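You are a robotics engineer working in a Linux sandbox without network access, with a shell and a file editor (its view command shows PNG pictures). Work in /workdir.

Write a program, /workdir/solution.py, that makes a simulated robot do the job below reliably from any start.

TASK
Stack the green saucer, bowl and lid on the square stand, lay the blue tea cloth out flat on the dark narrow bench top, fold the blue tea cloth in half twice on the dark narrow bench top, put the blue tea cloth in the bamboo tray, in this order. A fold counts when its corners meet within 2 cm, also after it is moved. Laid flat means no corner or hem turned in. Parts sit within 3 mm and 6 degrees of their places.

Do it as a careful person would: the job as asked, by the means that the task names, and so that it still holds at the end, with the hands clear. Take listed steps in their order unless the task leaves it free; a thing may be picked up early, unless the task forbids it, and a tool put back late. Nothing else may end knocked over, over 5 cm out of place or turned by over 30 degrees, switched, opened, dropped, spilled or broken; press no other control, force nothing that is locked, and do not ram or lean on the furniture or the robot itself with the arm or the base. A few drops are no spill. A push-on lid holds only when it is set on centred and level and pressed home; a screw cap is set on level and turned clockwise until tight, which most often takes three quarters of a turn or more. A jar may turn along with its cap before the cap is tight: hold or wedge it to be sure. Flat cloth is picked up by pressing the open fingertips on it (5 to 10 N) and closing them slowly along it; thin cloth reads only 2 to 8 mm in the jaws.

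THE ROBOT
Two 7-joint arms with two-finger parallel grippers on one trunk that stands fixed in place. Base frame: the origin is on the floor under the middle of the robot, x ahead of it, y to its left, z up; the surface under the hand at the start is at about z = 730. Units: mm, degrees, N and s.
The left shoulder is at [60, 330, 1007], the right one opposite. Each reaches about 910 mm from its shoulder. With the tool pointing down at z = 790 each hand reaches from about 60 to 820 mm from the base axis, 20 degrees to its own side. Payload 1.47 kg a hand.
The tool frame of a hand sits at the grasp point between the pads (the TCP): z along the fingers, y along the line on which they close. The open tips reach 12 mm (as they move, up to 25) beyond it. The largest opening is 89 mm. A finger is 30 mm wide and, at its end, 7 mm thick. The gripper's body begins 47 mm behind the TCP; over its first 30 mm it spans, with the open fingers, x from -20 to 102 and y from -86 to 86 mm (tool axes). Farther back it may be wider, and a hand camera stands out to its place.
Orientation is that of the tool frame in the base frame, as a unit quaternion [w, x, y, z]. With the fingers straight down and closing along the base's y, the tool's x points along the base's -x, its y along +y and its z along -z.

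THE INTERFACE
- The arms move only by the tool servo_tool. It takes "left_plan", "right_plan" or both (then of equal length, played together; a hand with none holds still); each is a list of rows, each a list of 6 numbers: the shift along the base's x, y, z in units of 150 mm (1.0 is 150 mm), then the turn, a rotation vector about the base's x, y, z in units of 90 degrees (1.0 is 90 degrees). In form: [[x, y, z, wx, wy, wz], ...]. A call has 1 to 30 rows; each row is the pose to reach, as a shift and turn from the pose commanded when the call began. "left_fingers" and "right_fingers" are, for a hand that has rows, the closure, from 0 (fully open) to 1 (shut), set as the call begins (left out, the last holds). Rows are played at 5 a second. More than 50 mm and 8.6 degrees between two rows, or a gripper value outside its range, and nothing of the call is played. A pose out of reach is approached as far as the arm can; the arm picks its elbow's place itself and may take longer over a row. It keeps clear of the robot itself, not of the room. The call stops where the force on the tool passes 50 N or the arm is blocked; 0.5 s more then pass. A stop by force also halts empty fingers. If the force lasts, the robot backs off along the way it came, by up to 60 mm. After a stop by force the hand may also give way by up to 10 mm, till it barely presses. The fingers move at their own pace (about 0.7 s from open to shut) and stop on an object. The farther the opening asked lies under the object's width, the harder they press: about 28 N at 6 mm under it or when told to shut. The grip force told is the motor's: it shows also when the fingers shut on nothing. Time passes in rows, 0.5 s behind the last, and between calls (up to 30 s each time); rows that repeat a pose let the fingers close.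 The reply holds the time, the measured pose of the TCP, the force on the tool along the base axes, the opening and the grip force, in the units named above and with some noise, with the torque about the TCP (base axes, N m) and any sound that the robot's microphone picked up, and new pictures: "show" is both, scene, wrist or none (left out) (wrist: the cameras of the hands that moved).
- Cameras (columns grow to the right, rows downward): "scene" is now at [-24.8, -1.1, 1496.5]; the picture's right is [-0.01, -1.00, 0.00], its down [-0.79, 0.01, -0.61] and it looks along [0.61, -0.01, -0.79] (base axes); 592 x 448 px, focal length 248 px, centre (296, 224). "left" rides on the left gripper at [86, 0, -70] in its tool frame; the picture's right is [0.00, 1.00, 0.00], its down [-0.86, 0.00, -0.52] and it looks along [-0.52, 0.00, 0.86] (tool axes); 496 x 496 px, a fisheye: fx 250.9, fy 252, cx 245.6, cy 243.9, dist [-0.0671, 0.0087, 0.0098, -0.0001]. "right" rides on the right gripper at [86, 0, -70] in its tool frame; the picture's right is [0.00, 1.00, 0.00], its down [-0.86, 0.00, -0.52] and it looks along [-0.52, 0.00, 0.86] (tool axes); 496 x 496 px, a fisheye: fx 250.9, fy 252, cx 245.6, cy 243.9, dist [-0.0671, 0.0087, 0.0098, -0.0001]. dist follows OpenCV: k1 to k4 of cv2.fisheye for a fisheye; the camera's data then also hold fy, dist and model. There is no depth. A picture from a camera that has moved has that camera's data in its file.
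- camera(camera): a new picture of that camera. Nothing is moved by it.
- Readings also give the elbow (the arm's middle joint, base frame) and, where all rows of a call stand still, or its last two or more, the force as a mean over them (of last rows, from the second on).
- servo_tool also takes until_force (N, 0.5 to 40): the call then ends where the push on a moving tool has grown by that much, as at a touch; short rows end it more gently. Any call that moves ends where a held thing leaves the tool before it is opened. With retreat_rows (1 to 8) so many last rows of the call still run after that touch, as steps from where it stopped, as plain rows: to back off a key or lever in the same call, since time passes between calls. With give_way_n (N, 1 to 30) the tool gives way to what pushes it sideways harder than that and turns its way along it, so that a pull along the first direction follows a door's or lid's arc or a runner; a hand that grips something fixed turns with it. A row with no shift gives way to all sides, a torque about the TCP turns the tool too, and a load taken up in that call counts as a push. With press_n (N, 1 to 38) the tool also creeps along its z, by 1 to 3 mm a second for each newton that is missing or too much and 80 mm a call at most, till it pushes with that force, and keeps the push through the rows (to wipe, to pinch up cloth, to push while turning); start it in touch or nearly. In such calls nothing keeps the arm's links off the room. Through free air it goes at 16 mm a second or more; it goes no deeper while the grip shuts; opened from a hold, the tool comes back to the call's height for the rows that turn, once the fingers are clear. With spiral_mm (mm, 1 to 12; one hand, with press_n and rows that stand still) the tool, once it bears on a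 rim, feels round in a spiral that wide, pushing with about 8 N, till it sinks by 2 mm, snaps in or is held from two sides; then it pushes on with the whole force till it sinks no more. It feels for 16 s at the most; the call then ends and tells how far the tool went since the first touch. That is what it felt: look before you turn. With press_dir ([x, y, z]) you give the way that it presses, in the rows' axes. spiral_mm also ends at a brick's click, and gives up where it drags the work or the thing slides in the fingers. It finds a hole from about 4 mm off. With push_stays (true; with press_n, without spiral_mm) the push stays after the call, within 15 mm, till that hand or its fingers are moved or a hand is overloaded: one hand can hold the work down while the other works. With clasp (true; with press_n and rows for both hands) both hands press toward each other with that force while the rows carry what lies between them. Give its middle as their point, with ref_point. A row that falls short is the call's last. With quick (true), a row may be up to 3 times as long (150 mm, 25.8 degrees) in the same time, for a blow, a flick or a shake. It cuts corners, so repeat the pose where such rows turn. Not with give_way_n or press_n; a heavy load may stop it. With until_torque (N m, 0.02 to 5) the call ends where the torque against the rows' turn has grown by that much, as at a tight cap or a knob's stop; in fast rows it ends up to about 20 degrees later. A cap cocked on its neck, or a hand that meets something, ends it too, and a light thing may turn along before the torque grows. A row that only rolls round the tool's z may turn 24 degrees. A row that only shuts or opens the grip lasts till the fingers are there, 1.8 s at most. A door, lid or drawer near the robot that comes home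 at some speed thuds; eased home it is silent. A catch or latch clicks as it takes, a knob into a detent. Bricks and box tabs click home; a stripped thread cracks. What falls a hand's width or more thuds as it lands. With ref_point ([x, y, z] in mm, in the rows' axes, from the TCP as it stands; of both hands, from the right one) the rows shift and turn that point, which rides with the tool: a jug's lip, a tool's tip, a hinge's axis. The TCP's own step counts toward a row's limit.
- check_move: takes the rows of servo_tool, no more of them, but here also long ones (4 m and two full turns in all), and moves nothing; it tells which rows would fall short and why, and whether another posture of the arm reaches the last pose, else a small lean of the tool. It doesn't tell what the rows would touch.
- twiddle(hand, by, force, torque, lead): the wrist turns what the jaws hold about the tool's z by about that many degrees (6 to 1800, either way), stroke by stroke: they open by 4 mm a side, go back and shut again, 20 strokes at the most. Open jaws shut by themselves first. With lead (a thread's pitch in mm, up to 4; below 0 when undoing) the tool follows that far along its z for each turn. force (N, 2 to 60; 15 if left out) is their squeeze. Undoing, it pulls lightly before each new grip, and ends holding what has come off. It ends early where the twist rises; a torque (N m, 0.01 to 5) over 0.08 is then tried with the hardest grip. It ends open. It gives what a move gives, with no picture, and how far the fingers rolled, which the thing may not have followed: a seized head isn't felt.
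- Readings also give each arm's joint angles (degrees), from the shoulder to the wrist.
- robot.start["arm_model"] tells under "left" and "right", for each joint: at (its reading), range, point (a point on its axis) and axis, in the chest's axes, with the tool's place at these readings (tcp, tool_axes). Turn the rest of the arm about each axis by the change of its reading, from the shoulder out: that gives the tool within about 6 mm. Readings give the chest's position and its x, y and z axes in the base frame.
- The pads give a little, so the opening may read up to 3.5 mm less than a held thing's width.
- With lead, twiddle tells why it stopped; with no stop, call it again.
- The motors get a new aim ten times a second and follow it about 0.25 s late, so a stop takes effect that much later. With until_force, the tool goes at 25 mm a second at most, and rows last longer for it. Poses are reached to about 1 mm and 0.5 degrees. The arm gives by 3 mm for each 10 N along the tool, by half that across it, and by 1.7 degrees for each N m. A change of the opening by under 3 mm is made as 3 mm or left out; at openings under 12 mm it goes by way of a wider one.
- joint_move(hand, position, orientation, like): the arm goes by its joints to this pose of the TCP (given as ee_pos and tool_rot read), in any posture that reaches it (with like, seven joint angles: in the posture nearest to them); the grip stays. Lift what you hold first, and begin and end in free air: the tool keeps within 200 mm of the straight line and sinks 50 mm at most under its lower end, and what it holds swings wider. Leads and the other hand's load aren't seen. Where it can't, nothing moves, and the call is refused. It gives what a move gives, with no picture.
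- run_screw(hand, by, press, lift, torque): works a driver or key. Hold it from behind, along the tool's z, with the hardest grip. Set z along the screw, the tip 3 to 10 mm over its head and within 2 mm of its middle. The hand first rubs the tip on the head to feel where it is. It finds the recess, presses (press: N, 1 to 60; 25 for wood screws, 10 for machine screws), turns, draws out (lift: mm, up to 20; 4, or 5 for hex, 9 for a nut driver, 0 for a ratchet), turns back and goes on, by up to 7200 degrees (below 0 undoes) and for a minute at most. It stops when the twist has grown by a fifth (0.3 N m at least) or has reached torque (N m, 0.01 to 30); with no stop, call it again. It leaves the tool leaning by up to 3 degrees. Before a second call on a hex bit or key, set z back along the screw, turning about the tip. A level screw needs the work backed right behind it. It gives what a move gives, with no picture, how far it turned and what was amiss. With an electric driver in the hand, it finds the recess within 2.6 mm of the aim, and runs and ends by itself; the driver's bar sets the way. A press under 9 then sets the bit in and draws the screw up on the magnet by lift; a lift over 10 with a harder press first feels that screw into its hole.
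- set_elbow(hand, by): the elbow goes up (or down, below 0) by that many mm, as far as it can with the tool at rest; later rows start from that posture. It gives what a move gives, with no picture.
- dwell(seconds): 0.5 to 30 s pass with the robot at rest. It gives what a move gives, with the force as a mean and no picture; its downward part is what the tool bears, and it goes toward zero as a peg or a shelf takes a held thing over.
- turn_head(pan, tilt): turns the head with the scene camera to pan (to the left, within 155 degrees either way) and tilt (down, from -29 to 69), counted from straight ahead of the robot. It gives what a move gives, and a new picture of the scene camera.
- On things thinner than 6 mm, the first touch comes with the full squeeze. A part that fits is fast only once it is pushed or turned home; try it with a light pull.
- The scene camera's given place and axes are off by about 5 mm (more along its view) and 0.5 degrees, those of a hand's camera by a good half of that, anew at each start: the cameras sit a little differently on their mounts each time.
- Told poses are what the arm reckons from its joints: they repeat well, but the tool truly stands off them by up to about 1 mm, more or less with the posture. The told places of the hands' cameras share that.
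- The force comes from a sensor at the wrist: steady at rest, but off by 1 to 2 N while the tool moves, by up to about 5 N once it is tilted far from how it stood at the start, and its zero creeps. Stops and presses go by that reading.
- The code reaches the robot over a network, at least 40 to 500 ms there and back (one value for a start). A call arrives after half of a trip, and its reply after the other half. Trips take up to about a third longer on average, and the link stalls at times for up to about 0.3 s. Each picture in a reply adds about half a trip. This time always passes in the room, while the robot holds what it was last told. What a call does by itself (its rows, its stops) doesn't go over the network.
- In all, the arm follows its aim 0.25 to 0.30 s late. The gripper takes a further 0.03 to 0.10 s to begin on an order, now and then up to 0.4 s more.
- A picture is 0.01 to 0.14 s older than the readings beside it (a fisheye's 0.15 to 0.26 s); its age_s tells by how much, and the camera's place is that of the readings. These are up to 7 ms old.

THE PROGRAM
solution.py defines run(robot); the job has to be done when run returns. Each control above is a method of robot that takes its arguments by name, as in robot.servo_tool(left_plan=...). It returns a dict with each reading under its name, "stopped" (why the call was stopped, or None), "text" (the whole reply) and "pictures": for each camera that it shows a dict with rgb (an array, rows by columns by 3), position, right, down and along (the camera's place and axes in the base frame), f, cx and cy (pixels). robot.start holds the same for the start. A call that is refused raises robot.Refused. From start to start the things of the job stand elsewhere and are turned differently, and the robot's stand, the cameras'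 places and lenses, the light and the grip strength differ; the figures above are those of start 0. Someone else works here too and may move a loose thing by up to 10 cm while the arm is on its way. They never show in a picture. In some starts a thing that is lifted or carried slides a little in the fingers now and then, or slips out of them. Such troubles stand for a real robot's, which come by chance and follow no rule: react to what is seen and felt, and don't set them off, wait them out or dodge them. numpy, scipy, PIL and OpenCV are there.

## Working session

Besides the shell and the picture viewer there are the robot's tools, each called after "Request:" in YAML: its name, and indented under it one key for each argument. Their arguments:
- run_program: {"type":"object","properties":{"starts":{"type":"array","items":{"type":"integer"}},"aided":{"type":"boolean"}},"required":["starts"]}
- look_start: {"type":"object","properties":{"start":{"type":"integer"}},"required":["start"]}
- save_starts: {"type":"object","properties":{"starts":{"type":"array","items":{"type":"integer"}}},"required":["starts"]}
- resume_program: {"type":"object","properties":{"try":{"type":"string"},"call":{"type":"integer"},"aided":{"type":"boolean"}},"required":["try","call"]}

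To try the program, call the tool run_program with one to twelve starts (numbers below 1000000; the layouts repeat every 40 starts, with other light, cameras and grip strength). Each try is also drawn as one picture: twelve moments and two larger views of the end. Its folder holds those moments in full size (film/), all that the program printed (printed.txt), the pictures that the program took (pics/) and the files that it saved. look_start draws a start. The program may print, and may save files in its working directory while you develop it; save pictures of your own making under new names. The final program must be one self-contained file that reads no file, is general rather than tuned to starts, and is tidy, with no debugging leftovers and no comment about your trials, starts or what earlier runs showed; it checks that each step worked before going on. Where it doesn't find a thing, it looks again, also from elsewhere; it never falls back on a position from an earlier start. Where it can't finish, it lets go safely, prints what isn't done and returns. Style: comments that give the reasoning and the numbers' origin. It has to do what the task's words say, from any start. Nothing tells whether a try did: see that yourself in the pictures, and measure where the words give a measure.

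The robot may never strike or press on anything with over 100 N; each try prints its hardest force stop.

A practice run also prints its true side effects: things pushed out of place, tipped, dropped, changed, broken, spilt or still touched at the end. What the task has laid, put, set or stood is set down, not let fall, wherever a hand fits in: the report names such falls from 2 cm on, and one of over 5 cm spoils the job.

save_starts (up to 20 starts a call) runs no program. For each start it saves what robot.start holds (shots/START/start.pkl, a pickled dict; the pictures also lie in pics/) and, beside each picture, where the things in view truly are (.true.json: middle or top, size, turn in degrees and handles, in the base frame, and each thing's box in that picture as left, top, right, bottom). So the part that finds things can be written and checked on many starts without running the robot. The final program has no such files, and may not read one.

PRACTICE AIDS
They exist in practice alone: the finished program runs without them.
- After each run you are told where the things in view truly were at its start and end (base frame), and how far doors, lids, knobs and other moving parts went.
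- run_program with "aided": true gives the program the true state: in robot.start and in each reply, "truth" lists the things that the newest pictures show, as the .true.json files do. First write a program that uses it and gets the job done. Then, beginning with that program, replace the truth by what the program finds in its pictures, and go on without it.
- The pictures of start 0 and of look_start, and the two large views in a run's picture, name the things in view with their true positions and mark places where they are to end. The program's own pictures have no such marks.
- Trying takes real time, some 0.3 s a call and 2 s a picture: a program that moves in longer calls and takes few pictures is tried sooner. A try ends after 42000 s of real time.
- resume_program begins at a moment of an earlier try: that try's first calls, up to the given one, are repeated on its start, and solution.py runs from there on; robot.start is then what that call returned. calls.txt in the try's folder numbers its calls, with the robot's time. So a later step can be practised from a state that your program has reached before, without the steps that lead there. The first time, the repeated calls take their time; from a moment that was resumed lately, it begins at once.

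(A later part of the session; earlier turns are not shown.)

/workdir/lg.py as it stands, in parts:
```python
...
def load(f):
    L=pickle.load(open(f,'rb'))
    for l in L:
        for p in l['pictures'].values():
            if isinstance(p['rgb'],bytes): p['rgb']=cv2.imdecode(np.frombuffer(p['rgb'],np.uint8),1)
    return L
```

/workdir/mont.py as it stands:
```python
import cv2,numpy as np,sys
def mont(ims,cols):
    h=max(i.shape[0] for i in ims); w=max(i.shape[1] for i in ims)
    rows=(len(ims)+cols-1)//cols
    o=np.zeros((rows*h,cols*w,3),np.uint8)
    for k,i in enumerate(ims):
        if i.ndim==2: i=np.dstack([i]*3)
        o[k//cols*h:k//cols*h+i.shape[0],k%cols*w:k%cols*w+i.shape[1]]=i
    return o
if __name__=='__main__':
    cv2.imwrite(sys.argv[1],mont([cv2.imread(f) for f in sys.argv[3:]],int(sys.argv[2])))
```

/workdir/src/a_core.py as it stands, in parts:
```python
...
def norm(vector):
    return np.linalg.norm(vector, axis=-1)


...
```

```bash
cd /workdir && grep -n -B3 -A5 'last look' runs/085_*/dev.txt | cut -c1-170; cat src/f_stack.py
```

```text
runs/085_start244/dev.txt-2-   HAND green saucer rel err along 0.5 across -1.1 z -0.3 tilt 0.4 0.64 slid [-1.4 -0.4  0.1]
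runs/085_start244/dev.txt-3-   down 0.2
runs/085_start244/dev.txt-4-   check [-0.3 -0.   9. ] 0.68
runs/085_start244/dev.txt:5:   last look bowl 26 [-10.2  -0.2   2.1] 0.16
runs/085_start244/dev.txt-6-   HAND bowl rel err along 0.7 across -1.5 z -1.4 tilt 0.7 0.65 slid [-0.7 -0.7  1.6]
runs/085_start244/dev.txt-7-   down -1.2
runs/085_start244/dev.txt-8-   check [-0.5  0.3 14. ] 0.76
runs/085_start244/dev.txt-9-   HAND lid rel err along 0.4 across -1.0 z 0.9 tilt 3.1 0.60 slid [ 0.3 -0.2 -0.8]
runs/085_start244/dev.txt-10-   down 0.4
--
runs/085_start245/dev.txt-11-   down 3.6
runs/085_start245/dev.txt-12-   tilt 0.6 0.67
runs/085_start245/dev.txt-13-   check [-0.2 -0.5 14. ] 0.77
runs/085_start245/dev.txt:14:   last look lid 15 [1.6 6.7 1. ] 0.11
runs/085_start245/dev.txt-15-   HAND lid rel err along -0.1 across 0.1 z 1.6 tilt 1.5 0.61 slid [ 0.2 -0.2 -2.6]
runs/085_start245/dev.txt-16-   down 1.4
runs/085_start245/dev.txt-17-   check [ 0.6  0.2 54. ] 0.74
runs/085_start245/dev.txt-18-STACKED #123 edge 300 lane -160 156 stack 0.0/0 1.0/0 1.0/0
runs/085_start245/dev.txt-19- #125 see     gap 40.0 88.7 | 526,-46,3 513,74,1 614,91,1 568,-135,1 top60 op0.35 | d 176 159 w 237 109 dent 27.4
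--
runs/085_start251/dev.txt-1-VARIANT E 251
runs/085_start251/dev.txt:2:   last look green saucer 14 [13.5 -9.9 -7.8] 0.16
runs/085_start251/dev.txt-3-   HAND green saucer rel err along 1.2 across -0.5 z 1.1 tilt 1.1 0.65 slid [-1.   0.5 -0.3]
runs/085_start251/dev.txt-4-   down 1.9
runs/085_start251/dev.txt-5-   check [0.  0.9 9. ] 0.68
runs/085_start251/dev.txt-6-   HAND bowl rel err along 2.2 across -0.7 z -0.8 tilt 0.1 0.66 slid [-1.6 -0.1  1.1]
runs/085_start251/dev.txt-7-   down -1.6
--
runs/085_start290/dev.txt-1-VARIANT D 290
runs/085_start290/dev.txt:2:   last look green saucer 14 [ -7.5 -10.9  -3.8] 0.13
runs/085_start290/dev.txt-3-   HAND green saucer rel err along 1.4 across -0.0 z -0.1 tilt 0.0 0.61 slid [-1.3 -0.5 -0.5]
runs/085_start290/dev.txt-4-   down 0.4
runs/085_start290/dev.txt-5-   check [-0.6 -0.6  9. ] 0.69
runs/085_start290/dev.txt-6-   HAND bowl rel err along 1.4 across -0.3 z -0.5 tilt 1.0 0.62 slid [-0.9 -0.9  1.2]
runs/085_start290/dev.txt-7-   down -0.9


# ---------------------------------------------------------------- stacking

class Stacker:
    """Stacks the parts with the left hand, on whose side they stand."""

    HAND = "left"
    CENTRED = 2.4       # of the 3 mm allowed; the rest is left for the measurement's error
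    LEVEL = 4.0         # of the 6 degrees allowed
    PAST = 68.0         # with the TCP so far past the stand's middle, the camera sees it beside the held part

    def __init__(self, bench):
        self.bench = bench
        self.arms = bench.arms
        self.stacked = []
        self.in_hand = None     # the held part's foot in the tool frame
        self.grip = None        # the pose at which it was gripped

    def holds(self, part):
        return abs(self.arms.gap(self.HAND) - part.grip_width) < 4.5

    @staticmethod
    def gripping(part, place, yaw, lean):
        """The pose at which the hand holds a part whose foot is at `place`."""
        p = pose(place, place[2] + part.grip_height, yaw, lean)
        p[:3] += TIP * axes_of(p)[:, 2]
        return p

    def carrying(self, foot, yaw):
        """The pose that brings the held part's foot to this place. Only want of reach tilts it."""
        turn = yaw - self.grip[3]
        lean = self.grip[4:] @ [unit(turn), unit(turn + 90)]
        p = within_reach(self.HAND, pose(foot, foot[2], yaw, lean))
        p[:3] += foot - (tcp_of(p) + axes_of(p) @ self.in_hand)
        return p

    def pick_up(self, part):
        """Grip the part where it is seen from just above. Returns whether it is held."""
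        bench, arms, hand = self.bench, self.arms, self.HAND
        place, opening = bench.parts[part], min(part.grip_width + 22, MAX_GAP)
        # The part stays level only if the hand keeps its lean, so lean enough for both ends of the way.
        lean = max((lean_to_reach(hand, p[:2], 790) for p in (place, bench.stand.place)), key=norm)
        # A lean about the line of the jaws keeps them at one height.
        liked = bearing(lean) + 15 if norm(lean) > 2 else 90
        yaw = bench.best_yaw(hand, lambda yaw: [self.gripping(part, place, yaw, lean)], liked, gap=opening, ignore=part)
        bench.travel(hand, raised(self.gripping(part, place, yaw, lean), 75), gap=opening)
        view = bench.picture(hand)
        seen, support = view.fit(part.outline, place, 12)
        if support < 0.6:
            seen, _, support = view.fit_tilted(part.outline, place)
        dev_pick(part, seen, support)  # DEV
        if support < 0.5:
            return False
        bench.parts[part] = seen
        self.grip = self.gripping(part, seen, yaw, lean)
        self.in_hand = (seen - tcp_of(self.grip)) @ axes_of(self.grip)
        # It may be moved while the hand comes down, and a finger on its rim would tip it unfelt. So look again
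        # with the fingertips 7 mm over it, and once more before the jaws shut.
        for rise in (part.height + 7 + TIP - short_by(opening) - part.grip_height, 0):
            if arms.go(hand, raised(self.grip, rise), step=10, hold=1, until_force=8):
                break
            now, _, support = bench.picture(hand).fit_tilted(part.outline, seen)
            dev_last(part, rise, now - seen, support)  # DEV
            if support < 0.4 or norm((now - seen)[:2]) > 8:
                break
        else:
            # 6 mm under its width is the full grip; shut further, empty fingers would grow down into the bench.
            arms.stay([hand], 4, gap=max(part.grip_width - 9, 12))
            if self.holds(part):
                return True
        self.let_go(part)
        return False

    def open(self, part):
        self.arms.stay([self.HAND], 4, gap=min(part.grip_width + 22, MAX_GAP))

    def let_go(self, part):
        self.open(part)
        self.arms.go(self.HAND, within_reach(self.HAND, raised(self.arms.at[self.HAND], 60)))

    def clearance(self, part, start, end):
        """The lowest height of the held part's foot that clears all that stands along a way."""
        way = np.linspace(start[:2], end[:2], 30)
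        things = [(self.bench.stand.place, STAND_WIDTH / np.sqrt(2), STAND_HEIGHT)] + [
            (place, other.radius, other.height) for other, place in self.bench.parts.items() if other is not part]
        return 12 + max([BENCH_Z] + [place[2] + height for place, radius, height in things
                                     if norm(way - place[:2]).min() < radius + part.radius + 30])

    def carry(self, part, xy, liked):
        """Bring the held part over a place, as low as each leg of the way allows: if it slips, it falls little."""
        bench, hand = self.bench, self.HAND
        start = self.arms.at[hand][:2]
        z = self.clearance(part, xy, xy)
        yaw = bench.best_yaw(hand, lambda yaw: [self.carrying(np.append(xy, z), yaw)], liked,
                             gap=part.grip_width, ignore=part)
        way = np.linspace(start, xy, 20)
        last_low = [p for p in way[1:] if self.clearance(part, start, p) < z - 20][-1:]
        for p in last_low:
            target = self.carrying(np.append(p, self.clearance(part, start, p)), self.arms.at[hand][3])
            if bench.room(hand, target, part.grip_width, part) > 10:
                bench.travel(hand, target, z=target[2], step=25)
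        if self.holds(part):
            z = self.clearance(part, self.arms.at[hand], xy)
            target = self.carrying(np.append(xy, z), yaw)
            bench.travel(hand, target, z=target[2], step=25)
        return z, yaw

    def lower(self, part, foot, yaw):
        """Lower the held part until it touches. Returns how far above `foot` that was."""
        self.arms.go(self.HAND, self.carrying(foot + [0, 0, 11], yaw), step=20, hold=1)
        self.arms.go(self.HAND, self.carrying(foot - [0, 0, 8], yaw), step=1.2, until_force=3)
        self.bench.parts[part] = foot
        return self.arms.at[self.HAND][2] - self.carrying(foot, yaw)[2]

    def put_aside(self, part, place):
        if self.holds(part):
            self.lower(part, place, self.carry(part, place[:2], self.arms.at[self.HAND][3])[1])

    def sees_stand(self, view):
        """Whether the stand is about where it was; notes its exact place."""
        stand = self.bench.stand
        place, support = view.fit(square(STAND_WIDTH, stand.yaw, STAND_HEIGHT), stand.place, 9)
        if support > 0.25 and not self.stacked:
            # The bare recess is a sharper mark than the sides.
            place = max((place, support), view.fit(stand_outline(stand.yaw), place, 2), key=lambda fit: fit[1])[0]
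        dev_stand(place, support)  # DEV
        if support > 0.25:
            self.follow_stand(Square(place, stand.yaw))
        return support > 0.25

    def follow_stand(self, stand):
        for part in self.stacked:
            self.bench.parts[part] = self.bench.parts[part] + stand.place - self.bench.stand.place
        self.bench.stand = stand

    def locate_stand(self):
        """Find the stand anew. Once its recess is covered, the topmost part leads to it."""
        bench = self.bench

        def find(view):
            if not self.stacked:
                return find_stand(view, bench.wall)
            top = self.stacked[-1]
            place, support = view.fit(top.outline, bench.stand.place + [0, 0, top.seat], 115)
            sides = fit_square(view, lambda yaw: square(STAND_WIDTH, yaw, STAND_HEIGHT), place, np.arange(0, 90, 2.0), 3)
            return best_of([sides], 0.25) if support > 0.5 else None

        self.follow_stand(bench.search(self.HAND, "stand", find, bench.stand.place))

    def under(self):
        """The places on which the next part has to be centred: the stand and the part below."""
        return [self.bench.stand.place] + [self.bench.parts[part] for part in self.stacked[-1:]]

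    def set_down(self, part, spare_place):
        """Put the held part on its seat. Returns whether it sank into it."""
        bench, arms, hand = self.bench, self.arms, self.HAND
        for _ in range(3):
            z, yaw = self.carry(part, bench.stand.place[:2] + self.PAST * unit(90), 90)
            if not self.holds(part):
                return False
            view = bench.picture(hand)
            if self.sees_stand(view):
                break
            self.locate_stand()
        else:
            raise Failed("the stand could not be made out from close by")

        # The part may have slid in the fingers. Measured in one picture with its seat, the camera's errors cancel.
        now = arms.measured(hand)
        foot, tilt, support = view.fit_tilted(part.outline, tcp_of(now) + axes_of(now) @ self.in_hand)
        dev_hand(part, foot, tilt, support, yaw, (foot - tcp_of(now)) @ axes_of(now) - self.in_hand)  # DEV
        if support > 0.45:
            self.in_hand = (foot - tcp_of(now)) @ axes_of(now) + [part.lip, 0, 0]
            if tilt > self.LEVEL + 1:
                # The grip keeps a tilt; on the bare bench the part rights itself.
                self.put_aside(part, spare_place)
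                return False

        seat = np.append(np.mean(self.under(), axis=0)[:2], BENCH_Z + part.seat)
        arms.go(hand, self.carrying(np.append(seat[:2], z), yaw), step=20)
        if not self.holds(part):
            return False
        high = self.lower(part, seat, yaw)
        dprint('   down %.1f' % high)  # DEV
        if high < 3:
            return True
        # It bears on the rim of its 5 mm deep recess, which has 1.5 mm of play: circle lightly till it drops in.
        radii = np.concatenate([np.linspace(1, 3, 12), np.linspace(3, 0, 6)])
        arms.go(hand, *[arms.at[hand] + [*(r * unit(60 * i)), 0, 0, 0, 0] for i, r in enumerate(radii)], press_n=2.5)
        self.open(part)
        bench.parts[part], tilt, support = bench.picture(hand).fit_tilted(part.outline, seat)
        dprint('   tilt %.1f %.2f' % (tilt, support))  # DEV
        return support > 0.4 and tilt < self.LEVEL

    def centred(self, part, within=CENTRED):
        """Whether the part sits in the middle, seen from straight above where heights don't distort."""
        bench = self.bench
        view = bench.look(self.HAND, bench.stand.place, 850, 90, ahead=0)
        if not self.sees_stand(view):
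            return False
        place, support = view.fit(part.outline, bench.stand.place + [0, 0, part.seat], 8)
        dprint('   check', np.round(place - bench.stand.place, 1), round(support, 2))  # DEV
        bench.parts[part] = place
        return support > 0.5 and all(norm((place - other)[:2]) < within for other in self.under())

    def stack(self, part):
        bench, spare_place = self.bench, None
        for _ in range(8):
            if self.pick_up(part):
                if spare_place is None:
                    spare_place = np.append(bench.parts[part][:2], BENCH_Z)
                try:
                    seated = self.set_down(part, spare_place)
                except Failed:
                    self.put_aside(part, spare_place)
                    raise
                finally:
                    self.let_go(part)
                if seated and self.centred(part):
                    self.stacked.append(part)
                    return
            bench.parts[part] = bench.search_part(part)
        raise Failed(f"the {part.name} could not be centred on the stand")

    def push_heading(self, wanted):
        """The way square to the stand's side that is best to push on, and the nearest way to `wanted` that it can go.

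        It doesn't turn as long as the push through its middle passes between the two fingertips.
        """
        square_on = wanted + wrap(self.bench.stand.yaw - wanted, 90)
        return square_on, square_on + np.clip(wanted - square_on, -25, 25)

    def push_stand(self, goal):
        """Slide the stand with its stack to a place. Returns whether it got there."""
        bench, arms, hand, gap = self.bench, self.arms, self.HAND, 85
        for _ in range(3):
            way = goal - bench.stand.place[:2]
            if norm(way) < 15:
                break
            yaw, heading = self.push_heading(bearing(way) % 360)
            touching = bench.stand.place[:2] - (STAND_WIDTH / 2 + 15) * unit(yaw)     # 15: half a finger's width
            ends = touching - 8 * unit(yaw), touching, touching + (way @ unit(heading)) * unit(heading)
            lean = max((lean_to_reach(hand, xy) for xy in ends), key=norm)
            start, *stops = (pose(xy, BENCH_Z + 5 - short_by(gap), yaw, lean) for xy in ends)
            if not (bench.travel(hand, raised(start, 30), gap=gap) or arms.go(hand, start, step=5, until_force=5)):
                arms.go(hand, *stops, step=5, until_force=15)
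            self.follow_stand(Square(bench.stand.place + [*(arms.at[hand][:2] - touching), 0], yaw))
            back = arms.at[hand] - [*(10 * unit(yaw)), 0, 0, 0, 0]
            arms.go(hand, back, within_reach(hand, raised(back, 130)), step=20)
            self.locate_stand()
            dprint('   pushed', (bench.stand.place[:2] - goal).round(), round(bench.stand.yaw % 90))  # DEV
        return norm(goal - bench.stand.place[:2]) < 25

    def make_room(self, by):
        """Move the stand away from the tray; if it can't go straight, rather toward the bench's middle."""
        place = self.bench.stand.place[:2]
        heading = self.push_heading(90 + 10 * np.sign(place[0] - self.bench.edge - BENCH_DEPTH / 2))[1]
        self.push_stand(place + by * unit(heading) / unit(heading)[1])
```

```bash
cd /workdir && sed -n '/STACKED/,$p' runs/085_start244/dev.txt | cut -c1-200 | tail -32; cat pv.py; cat src/d_cloth.py
```

```text
 #166 see     gap 0.0 0.0 | 328,143,1 598,153,2 613,-114,1 351,-127,1 top10 op0.96 L 270 267 262 271 D 384 373 | d 271 278 w 277 278 dent 8.3
 #178 see     gap 0.0 0.0 | 327,143,1 603,159,2 613,-113,1 345,-132,1 top8 op1.00 L 276 272 269 276 D 384 389 | d 277 278 w 283 282 dent 5.9
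   heights [3. 1. 3. 4.]
 #189 pinched gap 2.0 2.0 | 342,144,1 585,159,2 599,-114,1 362,-131,1 top14 op0.88 L 243 273 238 276 D 364 366 
 #190 up      gap 2.0 2.0 | 446,157,44 450,155,46 455,-117,53 455,-117,49 top183 op0.09 PAIRS 4 5 
 #192 drawn   gap 2.0 2.0 | 345,157,2 346,155,1 351,-117,1 347,-118,1 top23 op0.50 PAIRS 2 4 
 #198 see     gap 27.2 26.9 | 345,157,2 346,155,1 351,-117,1 347,-118,1 top8 op0.52 PAIRS 2 4 | d 140 141 w 280 279 dent 5.5
   over 95.8 yaw 0.4
 #207 see     gap 27.2 70.0 | 293,-65,2 294,-64,1 564,-43,1 565,-47,1 top7 op0.51 PAIRS 2 4 | d 262 270 w 141 139 dent 4.3
   over 16.8 yaw 2.8
 #217 up16    gap 27.2 86.0 | 296,-64,13 296,-62,9 564,-43,1 565,-47,1 top24 op0.49 PAIRS 4 4 lean 28 clear 8.0
 #223 shut    gap 27.2 2.0 | 298,-64,17 298,-62,13 564,-43,1 565,-47,1 top27 op0.49 PAIRS 4 4 
 #224 pinched gap 27.2 2.0 | 299,-64,25 300,-63,22 564,-43,1 565,-47,1 top37 op0.48 PAIRS 3 4 
 #225 over    gap 27.2 2.0 | 555,-51,24 488,-2,18 563,-43,1 565,-47,1 top32 op0.26 SPREAD 90.8 moved end 533.2 lean [-10.   -0.5]
 #230 see     gap 27.2 40.0 | 560,-53,5 488,9,9 563,-43,1 565,-47,1 top20 op0.26 SPREAD 95.5 | d 143 142 w 142 141 dent 3.3
   over -121.6 yaw 2.6
 #242 see     gap 27.2 70.0 | 416,88,5 357,13,9 407,90,1 410,92,1 top18 op0.26 SPREAD 95.5 | d 118 134 w 143 138 dent 4.0
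   out of tray 255
   over 16.8 yaw 6.7
 #254 see     gap 27.2 70.0 | 422,80,5 354,13,9 413,84,1 417,85,1 top18 op0.26 SPREAD 96.0 | d 124 123 w 142 138 dent 4.3
   out of tray 254
   over 19.1 yaw 0.5
 #266 up19    gap 27.2 86.0 | 422,80,5 355,13,10 413,84,1 417,85,1 top28 op0.24 SPREAD 95.4 lean 28 clear 8.0
 #272 shut    gap 27.2 2.5 | 428,81,5 361,13,8 420,85,1 424,86,1 top28 op0.24 SPREAD 96.7 
 #273 pinched gap 27.2 2.5 | 426,81,4 359,12,8 418,84,1 422,85,1 top38 op0.23 SPREAD 96.7 
 #274 hang    gap 27.2 2.5 | 383,75,41 395,71,46 367,77,47 371,78,44 top185 op0.08 SPREAD 28.7 
 #275 edge    gap 27.2 2.5 | 261,121,47 272,113,49 247,126,54 250,127,51 top191 op0.06 SPREAD 28.6 
 #278 in      gap 27.2 2.5 | 569,-193,7 564,-194,6 564,-192,15 572,-195,14 top38 op0.24 SPREAD 11.4 
 #283 see     gap 27.2 23.5 | 569,-193,7 564,-194,6 564,-194,15 572,-195,14 top17 op0.25 SPREAD 11.4 | d 142 140 w 141 145 dent 6.7
   out of tray -13
   check [-1.  -0.3 54. ] 0.73
 #296 END     gap 40.0 39.5 | 569,-193,7 564,-194,6 564,-194,15 572,-195,14 top17 op0.25 SPREAD 11.4 stack 1.4/0 1.4/0 2.0/0 real 1127
# pv.py run cols size call...: wrist pictures of these calls
import sys,pickle,cv2,numpy as np
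from mont import mont
d=sys.argv[1]; cols,size=map(int,sys.argv[2:4]); ns=list(map(int,sys.argv[4:]))
L={l['n']:l for l in __import__('lg').load('runs/%s/log.pkl'%d)}
ims=[]
for n in ns:
    k=min(L,key=lambda k:abs(k-n)); im=np.array(next(iter(L[k]['pictures'].values()))['rgb'])[20:320,96:396,::-1]
    im=cv2.resize(im,(size,size),interpolation=cv2.INTER_CUBIC); cv2.putText(im,str(k),(4,16),0,.5,(0,255,255),1); ims.append(im)
cv2.imwrite('v/a.png',mont(ims,cols))


# ---------------------------------------------------------------- finding the cloth

FULL = 280.0            # the cloth's side when it is quite smooth
CLOTH = 270.0           # and with the crinkles that it has from lying in a heap
HALF = FULL / 2
FLAT = CLOTH + 8        # the outline in a picture takes in the cloth's thickness and some blur
PITCH = CLOTH / 8       # of the white stripes; the first runs along one edge, so the opposite edge is plain


def line_through(points):
    """A line as a point and a direction."""
    return points.mean(0), np.linalg.svd(points - points.mean(0), full_matrices=False)[2][0]


def crossing(a, b):
    return a[0] + a[1] * np.linalg.lstsq(np.column_stack([a[1], -b[1]]), b[0] - a[0], rcond=None)[0][0]


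class Corner(NamedTuple):
    """A tip of the cloth's outline."""
    place: np.ndarray
    sides: np.ndarray   # directions of the two sides, away from the tip: onward round the outline, and back
    arc: float          # how far round the outline it lies
    likeness: float     # to a real corner, from 0 to 1; a fold can make a tip too
    crossed: int        # the side on which the stripes end
    striped: bool       # whether a stripe runs along the other side


class Cloth:
    """The cloth's outline, anticlockwise at 1 mm steps, as one picture shows it at height z."""

    def __init__(self, view, outline, z, whole):
        self.view, self.outline, self.z, self.whole = view, outline, z, whole
        self.middle = (outline.min(0) + outline.max(0)) / 2
        self.corners, self.dent = self.four_sides()
        near_right, far_right, far_left, near_left = self.corners
        self.depths = norm(np.array([far_left - near_left, far_right - near_right]))
        self.widths = norm(np.array([near_left - near_right, far_left - far_right]))
        self.diagonals = norm(self.corners[:2] - self.corners[2:])
        self.yaw = bearing(far_left + far_right - near_left - near_right)

    def four_sides(self):
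        """The four-sided figure that fits the outline, anticlockwise from its near right corner; and the
        farthest that it is from the outline, which a corner or a piece of hem turned in makes large."""
        centre, _, yaw = cv2.minAreaRect(self.outline.astype(np.float32))
        axes = unit(wrap(yaw, 90) + np.array([0, 90])).T
        own = (self.outline - centre) @ axes.T
        own /= np.abs(own).max(0)
        lines = []
        for axis, way in ((0, -1), (1, -1), (0, 1), (1, 1)):
            run = self.outline[(way * own[:, axis] > np.abs(own[:, 1 - axis])) & (np.abs(own[:, 1 - axis]) < 0.8)]
            if len(run) < 20:
                return centre + 50 * unit(np.arange(225, 585, 90)).T, np.inf
            lines.append(line_through(run))
        corners = np.array([crossing(lines[i], lines[(i + 1) % 4]) for i in range(4)])
        border = np.linspace(corners, np.roll(corners, 1, 0), 30).reshape(-1, 1, 2)
        return corners, norm(border - self.outline).min(1).max()

    def cuts(self):
        """How far the outline falls short of each corner."""
        return norm(self.corners[:, None] - self.outline).min(1)

    def measures(self, depth, width, within, dent):
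        """Whether it is a rectangle of this size along x and y."""
        return (self.whole and self.dent < dent and np.ptp(self.diagonals) < 2.5 * within
                and np.abs([self.depths - depth, self.widths - width]).max() < within)

    def flaws(self):
        """All the millimetres by which it differs from a flat square."""
        return np.abs([self.depths - FLAT, self.widths - FLAT]).sum() + np.ptp(self.diagonals) + self.dent

    def lies_open(self):
        """Whether it is about flat, but for a pleat along y."""
        return self.dent < 18 and np.abs(self.widths - FLAT).max() < 16 and abs(self.yaw) < 20 and self.depths.min() > 170

    def is_flat(self, dent=9.5):
        """A crease dents the outline by up to 9 mm; a corner or a hem can't be turned in by so little."""
        return self.measures(FLAT, FLAT, 8, dent)

    def is_halved(self):
        """Whether it is a neat strip, along y or along x. What overhangs the front edge is not in the outline."""
        across, along = sorted((self.depths, self.widths), key=np.mean)
        return (self.whole and self.dent < 14 and np.ptp(self.diagonals) < 25 and np.abs(along - FULL + 10).max() < 26
                and abs(across.mean() - HALF - 3) < 9 and np.ptp(across) < 20)

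    def is_packet(self):
        """Whether it is still folded twice, though it may overhang the front edge."""
        return self.measures(HALF - 8, HALF + 4, within=24, dent=14)

    def is_quartered(self, dent=10):
        """Whether it is a neat packet. A layer that is out by 2 cm makes it at least 1 cm longer."""
        return self.measures(HALF + 1, HALF + 1, 10.5, dent)

    def inside(self, xy):
        """How far a point lies inside the outline."""
        return cv2.pointPolygonTest(self.outline.astype(np.float32), tuple(map(float, xy)), True)

    def shows_in(self, view):
        """Whether another picture has the cloth where this one has it."""
        along = np.gradient(self.outline, axis=0)
        inward = along[:, ::-1] * [-1, 1]
        agree = []
        for way in (1, -1):
            points = at_height(self.outline + 12 * way * inward, self.z)
            points = points[view.sees(points)]
            agree += list((view.sample(view.warm, points) < 0.12) == (way > 0))
        return len(agree) < 40 or np.mean(agree) > 0.8

    def tips(self):
        """The outline's tips, each compared with the stripes of a real corner."""
        count = len(self.outline)
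        onward, back = (np.roll(self.outline, shift, 0) - self.outline for shift in (-16, 16))
        angle = np.degrees(np.angle((back @ [1, 1j]) / (onward @ [1, 1j]))) % 360
        sharpest = (angle == ndimage.minimum_filter1d(angle, 33, mode="wrap")) & (angle < 150)
        tips = []
        for i in np.flatnonzero(sharpest):
            lines = [line_through(self.outline[(i + way * np.arange(4, 28)) % count]) for way in (1, -1)]
            sides = np.array([side * np.sign(side @ (point - self.outline[i])) for point, side in lines])
            opening = np.degrees(np.arccos(np.clip(sides[0] @ sides[1], -1, 1)))
            if 35 < opening < 140:
                place = crossing(*lines)
                likeness, crossed, striped = max((self.likeness(place, sides, crossed, striped), crossed, striped)
                                                 for crossed in (0, 1) for striped in (False, True))
                squareness = np.exp(-((opening - 90) / 40) ** 2 - (norm(place - self.outline[i]) / 12) ** 2)
                # A corner that is curled or doubled hides its stripes, but makes a sharper tip than most folds do.
                sharpness = np.interp(opening, (55, 80), (0.4, 0))
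                tips.append(Corner(place, sides, i, max(likeness * squareness, sharpness), crossed, striped))
        return tips

    def likeness(self, place, sides, crossed, striped):
        """Correlation of the pattern near a tip with one kind of corner, allowing for some crumpling."""
        u, v = np.meshgrid(np.arange(3.0, 48), np.arange(3.0, 26, 2))
        best = -1.0
        for skew in np.arange(-0.3, 0.31, 0.15):
            points = place + (u + skew * v * u / PITCH)[..., None] * sides[crossed] + v[..., None] * sides[1 - crossed]
            # In green the bench is as dark as the blue, so only a stripe is bright.
            white = self.view.sample(self.view.rgb[..., 1], at_height(points, self.z))
            for second in np.arange(-6, 4.1, 2) + (PITCH + 2.5 if striped else PITCH - 2.5):
                pattern = np.exp(-((u - second) / 4) ** 2) + striped * np.exp(-((u - 2.5) / 4) ** 2)
                best = max(best, np.corrcoef(white.ravel(), pattern.ravel())[0, 1])
        return best


def find_cloth(view, wall, z=BENCH_Z + 1):
    """The largest blue patch with its white stripes, or None."""
    points, free = bench_points(view, wall, z, 1.0)
    warm, light = view.sample(view.warm, points), view.sample(view.light, points)
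    blue = free & (warm < -0.12) & (view.sample(view.blue, points) > 0.1)
    brown = free & (warm > 0.18)
    if not (blue.any() and brown.any()):
        return None
    near_blue = ndimage.binary_dilation(blue, iterations=7)
    white = free & near_blue & (warm < 0.5 * np.median(warm[brown])) & (light > np.median(light[brown]) - 0.3)
    mask = ndimage.binary_opening(ndimage.binary_closing(blue | white, iterations=2), iterations=2)
    contours = cv2.findContours(mask.astype(np.uint8), cv2.RETR_EXTERNAL, cv2.CHAIN_APPROX_NONE)[0]
    cells = max(contours, key=cv2.contourArea, default=np.zeros((1, 1, 2), np.int32))
    if cv2.contourArea(cells) < 3000:
        return None
    rim = points[cells[:, 0, 1], cells[:, 0, 0]]
    whole = all(view.sees(rim + [*(5 * unit(angle)), 0]).all() for angle in (0, 90, 180, 270))
    rim = ndimage.gaussian_filter1d(rim[:, :2], 1.5, axis=0, mode="wrap")
    if cv2.contourArea(rim.astype(np.float32), oriented=True) < 0:
        rim = rim[::-1]
    arc = np.cumsum(norm(rim - np.roll(rim, 1, 0)))
    steps = np.arange(arc[0], arc[-1])
    return Cloth(view, np.stack([np.interp(steps, arc, column) for column in rim.T], -1), z, whole)
```

```bash
cd /workdir && cat lg.py; cat > ll.py <<'E'
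import sys,lg,numpy as np
for d,name in (('085_start244','brewing bowl'),('085_start245','brewing bowl lid'),('085_start251','green saucer'),('085_start290','green saucer')):
    L=lg.load('runs/%s/log.pkl'%d); last=None
    for l in L:
        t=l['truth'].get(name)
        if t and l['n']<130:
            c=np.array(t['centre'])
            if last is not None and np.linalg.norm(c-last)>3: print(d,l['n'],last,c,np.round(l['state']['left_ee_pos']),'prev',pn,np.round(pp))
            last=c; pn=l['n']; pp=l['state']['left_ee_pos']
E
python3 ll.py; python3 pv.py 085_start244 3 400 230 242 254
```

```text
import pickle,cv2,numpy as np
def load(f):
    L=pickle.load(open(f,'rb'))
    for l in L:
        for p in l['pictures'].values():
            if isinstance(p['rgb'],bytes): p['rgb']=cv2.imdecode(np.frombuffer(p['rgb'],np.uint8),1)
    return L
085_start244 46 [414. 398. 753.] [454. 308. 753.] [414. 399. 796.] prev 44 [414. 400. 845.]
085_start244 59 [454. 308. 753.] [575. 337. 793.] [575. 338. 810.] prev 56 [455. 310. 770.]
085_start244 66 [575. 337. 793.] [575. 270. 767.] [575. 356. 875.] prev 59 [575. 338. 810.]
085_start245 102 [372. 276. 743.] [429. 261. 743.] [372. 277. 786.] prev 100 [372. 275. 846.]
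085_start245 116 [429. 261. 743.] [565. 309. 816.] [565. 309. 844.] prev 112 [430. 261. 771.]
085_start245 123 [565. 309. 816.] [565. 241. 797.] [564. 327. 875.] prev 116 [565. 309. 844.]
085_start251 28 [719. 441. 739.] [795. 393. 739.] [719. 442. 768.] prev 26 [718. 441. 828.]
085_start251 43 [795. 393. 739.] [722. 322. 765.] [722. 323. 780.] prev 39 [796. 393. 753.]
085_start251 50 [722. 322. 765.] [723. 255. 748.] [722. 341. 874.] prev 43 [722. 323. 780.]
085_start290 28 [586. 449. 739.] [620. 390. 739.] [586. 448. 768.] prev 26 [586. 449. 828.]
085_start290 41 [620. 390. 739.] [607. 337. 766.] [607. 336. 779.] prev 38 [620. 390. 754.]
085_start290 48 [607. 337. 766.] [607. 269. 748.] [606. 356. 875.] prev 41 [607. 336. 779.]
```

View /workdir/v/a.png

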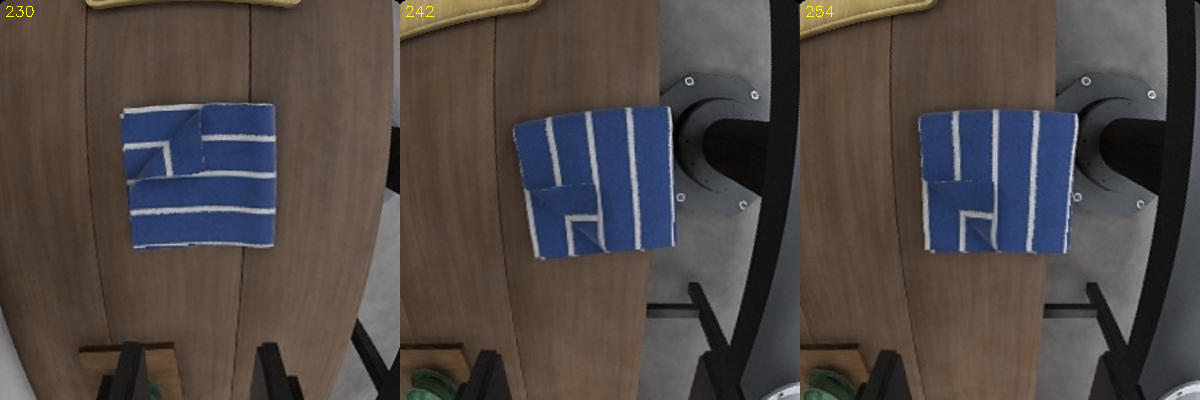

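```bash
cd /workdir && ls runs | cut -c1-3 | sort -u | tail -15 | tr '\n' ' '; sed -n '/STACKED/,$p' runs/085_start249/dev.txt | cut -c1-190 | sed -n '14,40p'; cat fe.py; python3 fe.py 085
```

```text
071 072 073 074 075 076 077 078 079 080 081 082 083 084 085  #117 opened  gap 48.4 47.6 | 405,-137,-93 391,120,-81 581,126,1 566,-149,1 top11 op0.67 L 258 207 275 187 D 330 331 
 #123 see     gap 48.1 47.6 | 421,-111,1 436,128,1 705,126,1 686,-149,1 top10 op0.93 L 239 269 276 268 D 370 373 | d 278 278 w 255 271 dent 6.6
pairs 2.64(0.9 0.9 276/270) 2.29(0.9 0.9 271/270) 2.15(0.9 0.9 279/270) 1.28(0.9 0.9 258/262)
   awkward 13
  take [454.  79. 182.  11.   0.] [ 686.   77. -166.   11.    3.]
 #129 pinched gap 1.6 2.1 | 421,-85,1 437,112,1 707,116,1 689,-120,1 top21 op0.80 L 198 270 237 270 D 350 343 
 #131 taut    gap 1.6 2.1 | 540,135,89 564,124,234 574,-139,235 532,-132,81 top282 op0.14 
   x 3 lean 20
 #140 opened  gap 48.4 48.1 | 407,138,-91 571,124,1 565,-141,1 394,-134,-94 top10 op0.64 L 189 265 196 272 D 334 327 
 #146 see     gap 48.4 47.6 | 424,136,1 693,124,1 688,-141,1 428,-141,1 top11 op0.95 L 269 265 260 277 D 383 375 | d 278 264 w 281 268 dent 8.8
 #158 see     gap 0.0 0.0 | 430,132,1 696,126,1 703,-143,1 432,-143,1 top8 op0.97 L 266 269 271 275 D 387 377 | d 274 278 w 280 275 dent 6.8
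 #169 see     gap 0.0 0.0 | 430,132,1 698,127,1 702,-143,1 430,-144,1 top8 op0.98 L 268 270 272 276 D 387 381 | d 276 278 w 282 277 dent 6.8
   heights [2. 1. 3. 4.]
 #180 pinched gap 2.3 2.3 | 450,137,1 685,131,1 689,-142,1 445,-141,1 top15 op0.89 L 235 273 244 278 D 367 363 
 #181 up      gap 2.1 2.1 | 542,135,51 550,122,67 549,-133,47 544,-141,44 top182 op0.11 PAIRS 10 22 
 #183 drawn   gap 2.1 2.1 | 449,134,1 479,140,1 451,-132,1 449,-144,1 top23 op0.49 PAIRS 12 31 
 #189 see     gap 27.3 27.3 | 449,133,1 478,140,1 451,-132,1 449,-144,1 top27 op0.50 PAIRS 12 30 | d 137 143 w 285 284 dent 5.7
   over 93.0 yaw 0.5
 #198 see     gap 27.3 69.7 | 385,-81,-2 380,-48,-2 644,-103,1 654,-104,1 top26 op0.50 PAIRS 10 33 | d 271 259 w 141 141 dent 4.7
   over 17.2 yaw -5.4
 #206 see     gap 27.3 69.7 | 390,-91,0 383,-58,-1 652,-93,1 662,-93,1 top26 op0.50 PAIRS 10 34 | d 267 266 w 140 141 dent 5.1
   over 15.1 yaw -1.1
 #216 up13    gap 27.3 85.5 | 392,-90,0 390,-57,15 652,-93,1 662,-93,1 top27 op0.48 PAIRS 10 36 lean 28 clear 8.0
 #222 shut    gap 27.3 2.1 | 390,-86,0 398,-58,22 652,-93,1 662,-93,1 top30 op0.48 PAIRS 10 36 
 #223 pinched gap 27.3 2.1 | 389,-86,8 398,-58,32 652,-93,1 662,-93,1 top40 op0.48 PAIRS 10 38 
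 #224 over    gap 27.3 2.1 | 666,-92,18 637,-63,35 652,-93,1 662,-93,1 top45 op0.25 SPREAD 51.8 moved end 637.0 lean [-10.    0.2]
 #229 see     gap 27.3 40.0 | 668,-96,10 666,-65,7 652,-93,1 662,-93,1 top31 op0.26 SPREAD 31.9 | d 137 155 w 148 142 dent 10.0
# fe.py runs: first fold's errors at both ends against what was measured
import sys,glob,re,numpy as np
def corners(l):
    m=re.findall(r'(-?\d+),(-?\d+),(-?\d+)',l); return np.array(m,float) if len(m)==4 else None
for d in sorted(sum((glob.glob('runs/%s_start*'%n) for n in sys.argv[1:]),[])):
    try: L=open(d+'/dev.txt').read().split('\n')
    except: continue
    flat=None; drawn=False; pin=None
    for l in L:
        m=re.match(r' #(\d+) (\S+)',l); C=corners(l)
        if not m or C is None: continue
        if m[2]=='pinched': pin=l
        if m[2]=='drawn': drawn=True
        if m[2]=='see':
            meas=l.split('|')[2]
            if drawn and flat is not None:
                F=corners(flat); far=np.argsort(F[:,0])[2:]; near=np.argsort(F[:,0])[:2]
                far=far[np.argsort(-F[far,1])]; near=near[np.argsort(-F[near,1])]
                e=C[near]-C[far]   # top (near half) - bottom
                stripes='x' if (far[0]+far[1]) in (1,5) else 'y'
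                print(d[5:],m[1],stripes,'L %+3.0f %+3.0f R %+3.0f %+3.0f'%(*e[0,:2],*e[1,:2]),'gaps',pin.split('gap')[1].split('|')[0],'| flat',flat.split('|')[2],'D',re.search(r' D (\d+ \d+)',flat)[1],'| strip',meas)
            drawn=False; flat=l if ' L ' in l else None
085_start240 178 y L  -1  -4 R  +0  +3 gaps  2.0 2.0  | flat  d 279 278 w 280 279 dent 3.1 D 386 390 | strip  d 141 141 w 282 277 dent 9.9
085_start240 417 x L  +2  -7 R  +3  +3 gaps  2.0 2.0  | flat  d 280 281 w 280 281 dent 5.9 D 384 385 | strip  d 142 142 w 282 277 dent 6.0
085_start244 198 y L  -1  +2 R  -4  -1 gaps  2.0 2.0  | flat  d 277 278 w 283 282 dent 5.9 D 384 389 | strip  d 140 141 w 280 279 dent 5.5
085_start245 227 y L  +0  +2 R  +2  +6 gaps  2.0 2.0  | flat  d 280 277 w 277 277 dent 5.3 D 387 383 | strip  d 140 141 w 284 277 dent 6.1
085_start249 189 y L -29  -7 R  -2 -12 gaps  2.3 2.3  | flat  d 276 278 w 282 277 dent 6.8 D 387 381 | strip  d 137 143 w 285 284 dent 5.7
085_start249 472 y L  -1  +1 R  +2  +2 gaps  2.1 2.1  | flat  d 274 278 w 279 281 dent 4.3 D 386 384 | strip  d 143 141 w 283 280 dent 6.9
085_start250 183 y L  -2  +6 R  -2  +2 gaps  2.0 2.0  | flat  d 280 276 w 279 279 dent 7.7 D 388 382 | strip  d 142 138 w 286 277 dent 6.5
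085_start251 191 y L  -3  +2 R  +6 +13 gaps  2.1 2.1  | flat  d 274 274 w 284 272 dent 7.3 D 386 374 | strip  d 140 142 w 284 278 dent 5.4
085_start280 191 y L  +1  +1 R  +1  +6 gaps  2.3 2.0  | flat  d 280 278 w 278 278 dent 4.4 D 390 387 | strip  d 141 140 w 283 275 dent 8.8
085_start284 173 y L  -1  +5 R  +1  +6 gaps  2.1 2.1  | flat  d 278 279 w 282 274 dent 5.9 D 388 380 | strip  d 141 142 w 285 277 dent 5.4
085_start285 159 x L  +1  -5 R  +0  -2 gaps  1.9 1.9  | flat  d 278 281 w 281 275 dent 4.6 D 389 386 | strip  d 141 142 w 282 274 dent 5.7
085_start289 187 y L  +1  +2 R  -2  -1 gaps  2.5 2.5  | flat  d 273 276 w 284 280 dent 5.8 D 386 388 | strip  d 142 140 w 283 279 dent 5.4
085_start290 191 y L -13  +1 R  -2  -2 gaps  2.0 2.0  | flat  d 279 278 w 277 276 dent 8.6 D 386 382 | strip  d 136 143 w 279 277 dent 6.5
085_start291 200 y L  -1  +1 R  +2  -1 gaps  1.9 1.9  | flat  d 271 275 w 281 275 dent 7.8 D 382 380 | strip  d 142 143 w 286 278 dent 7.4
```

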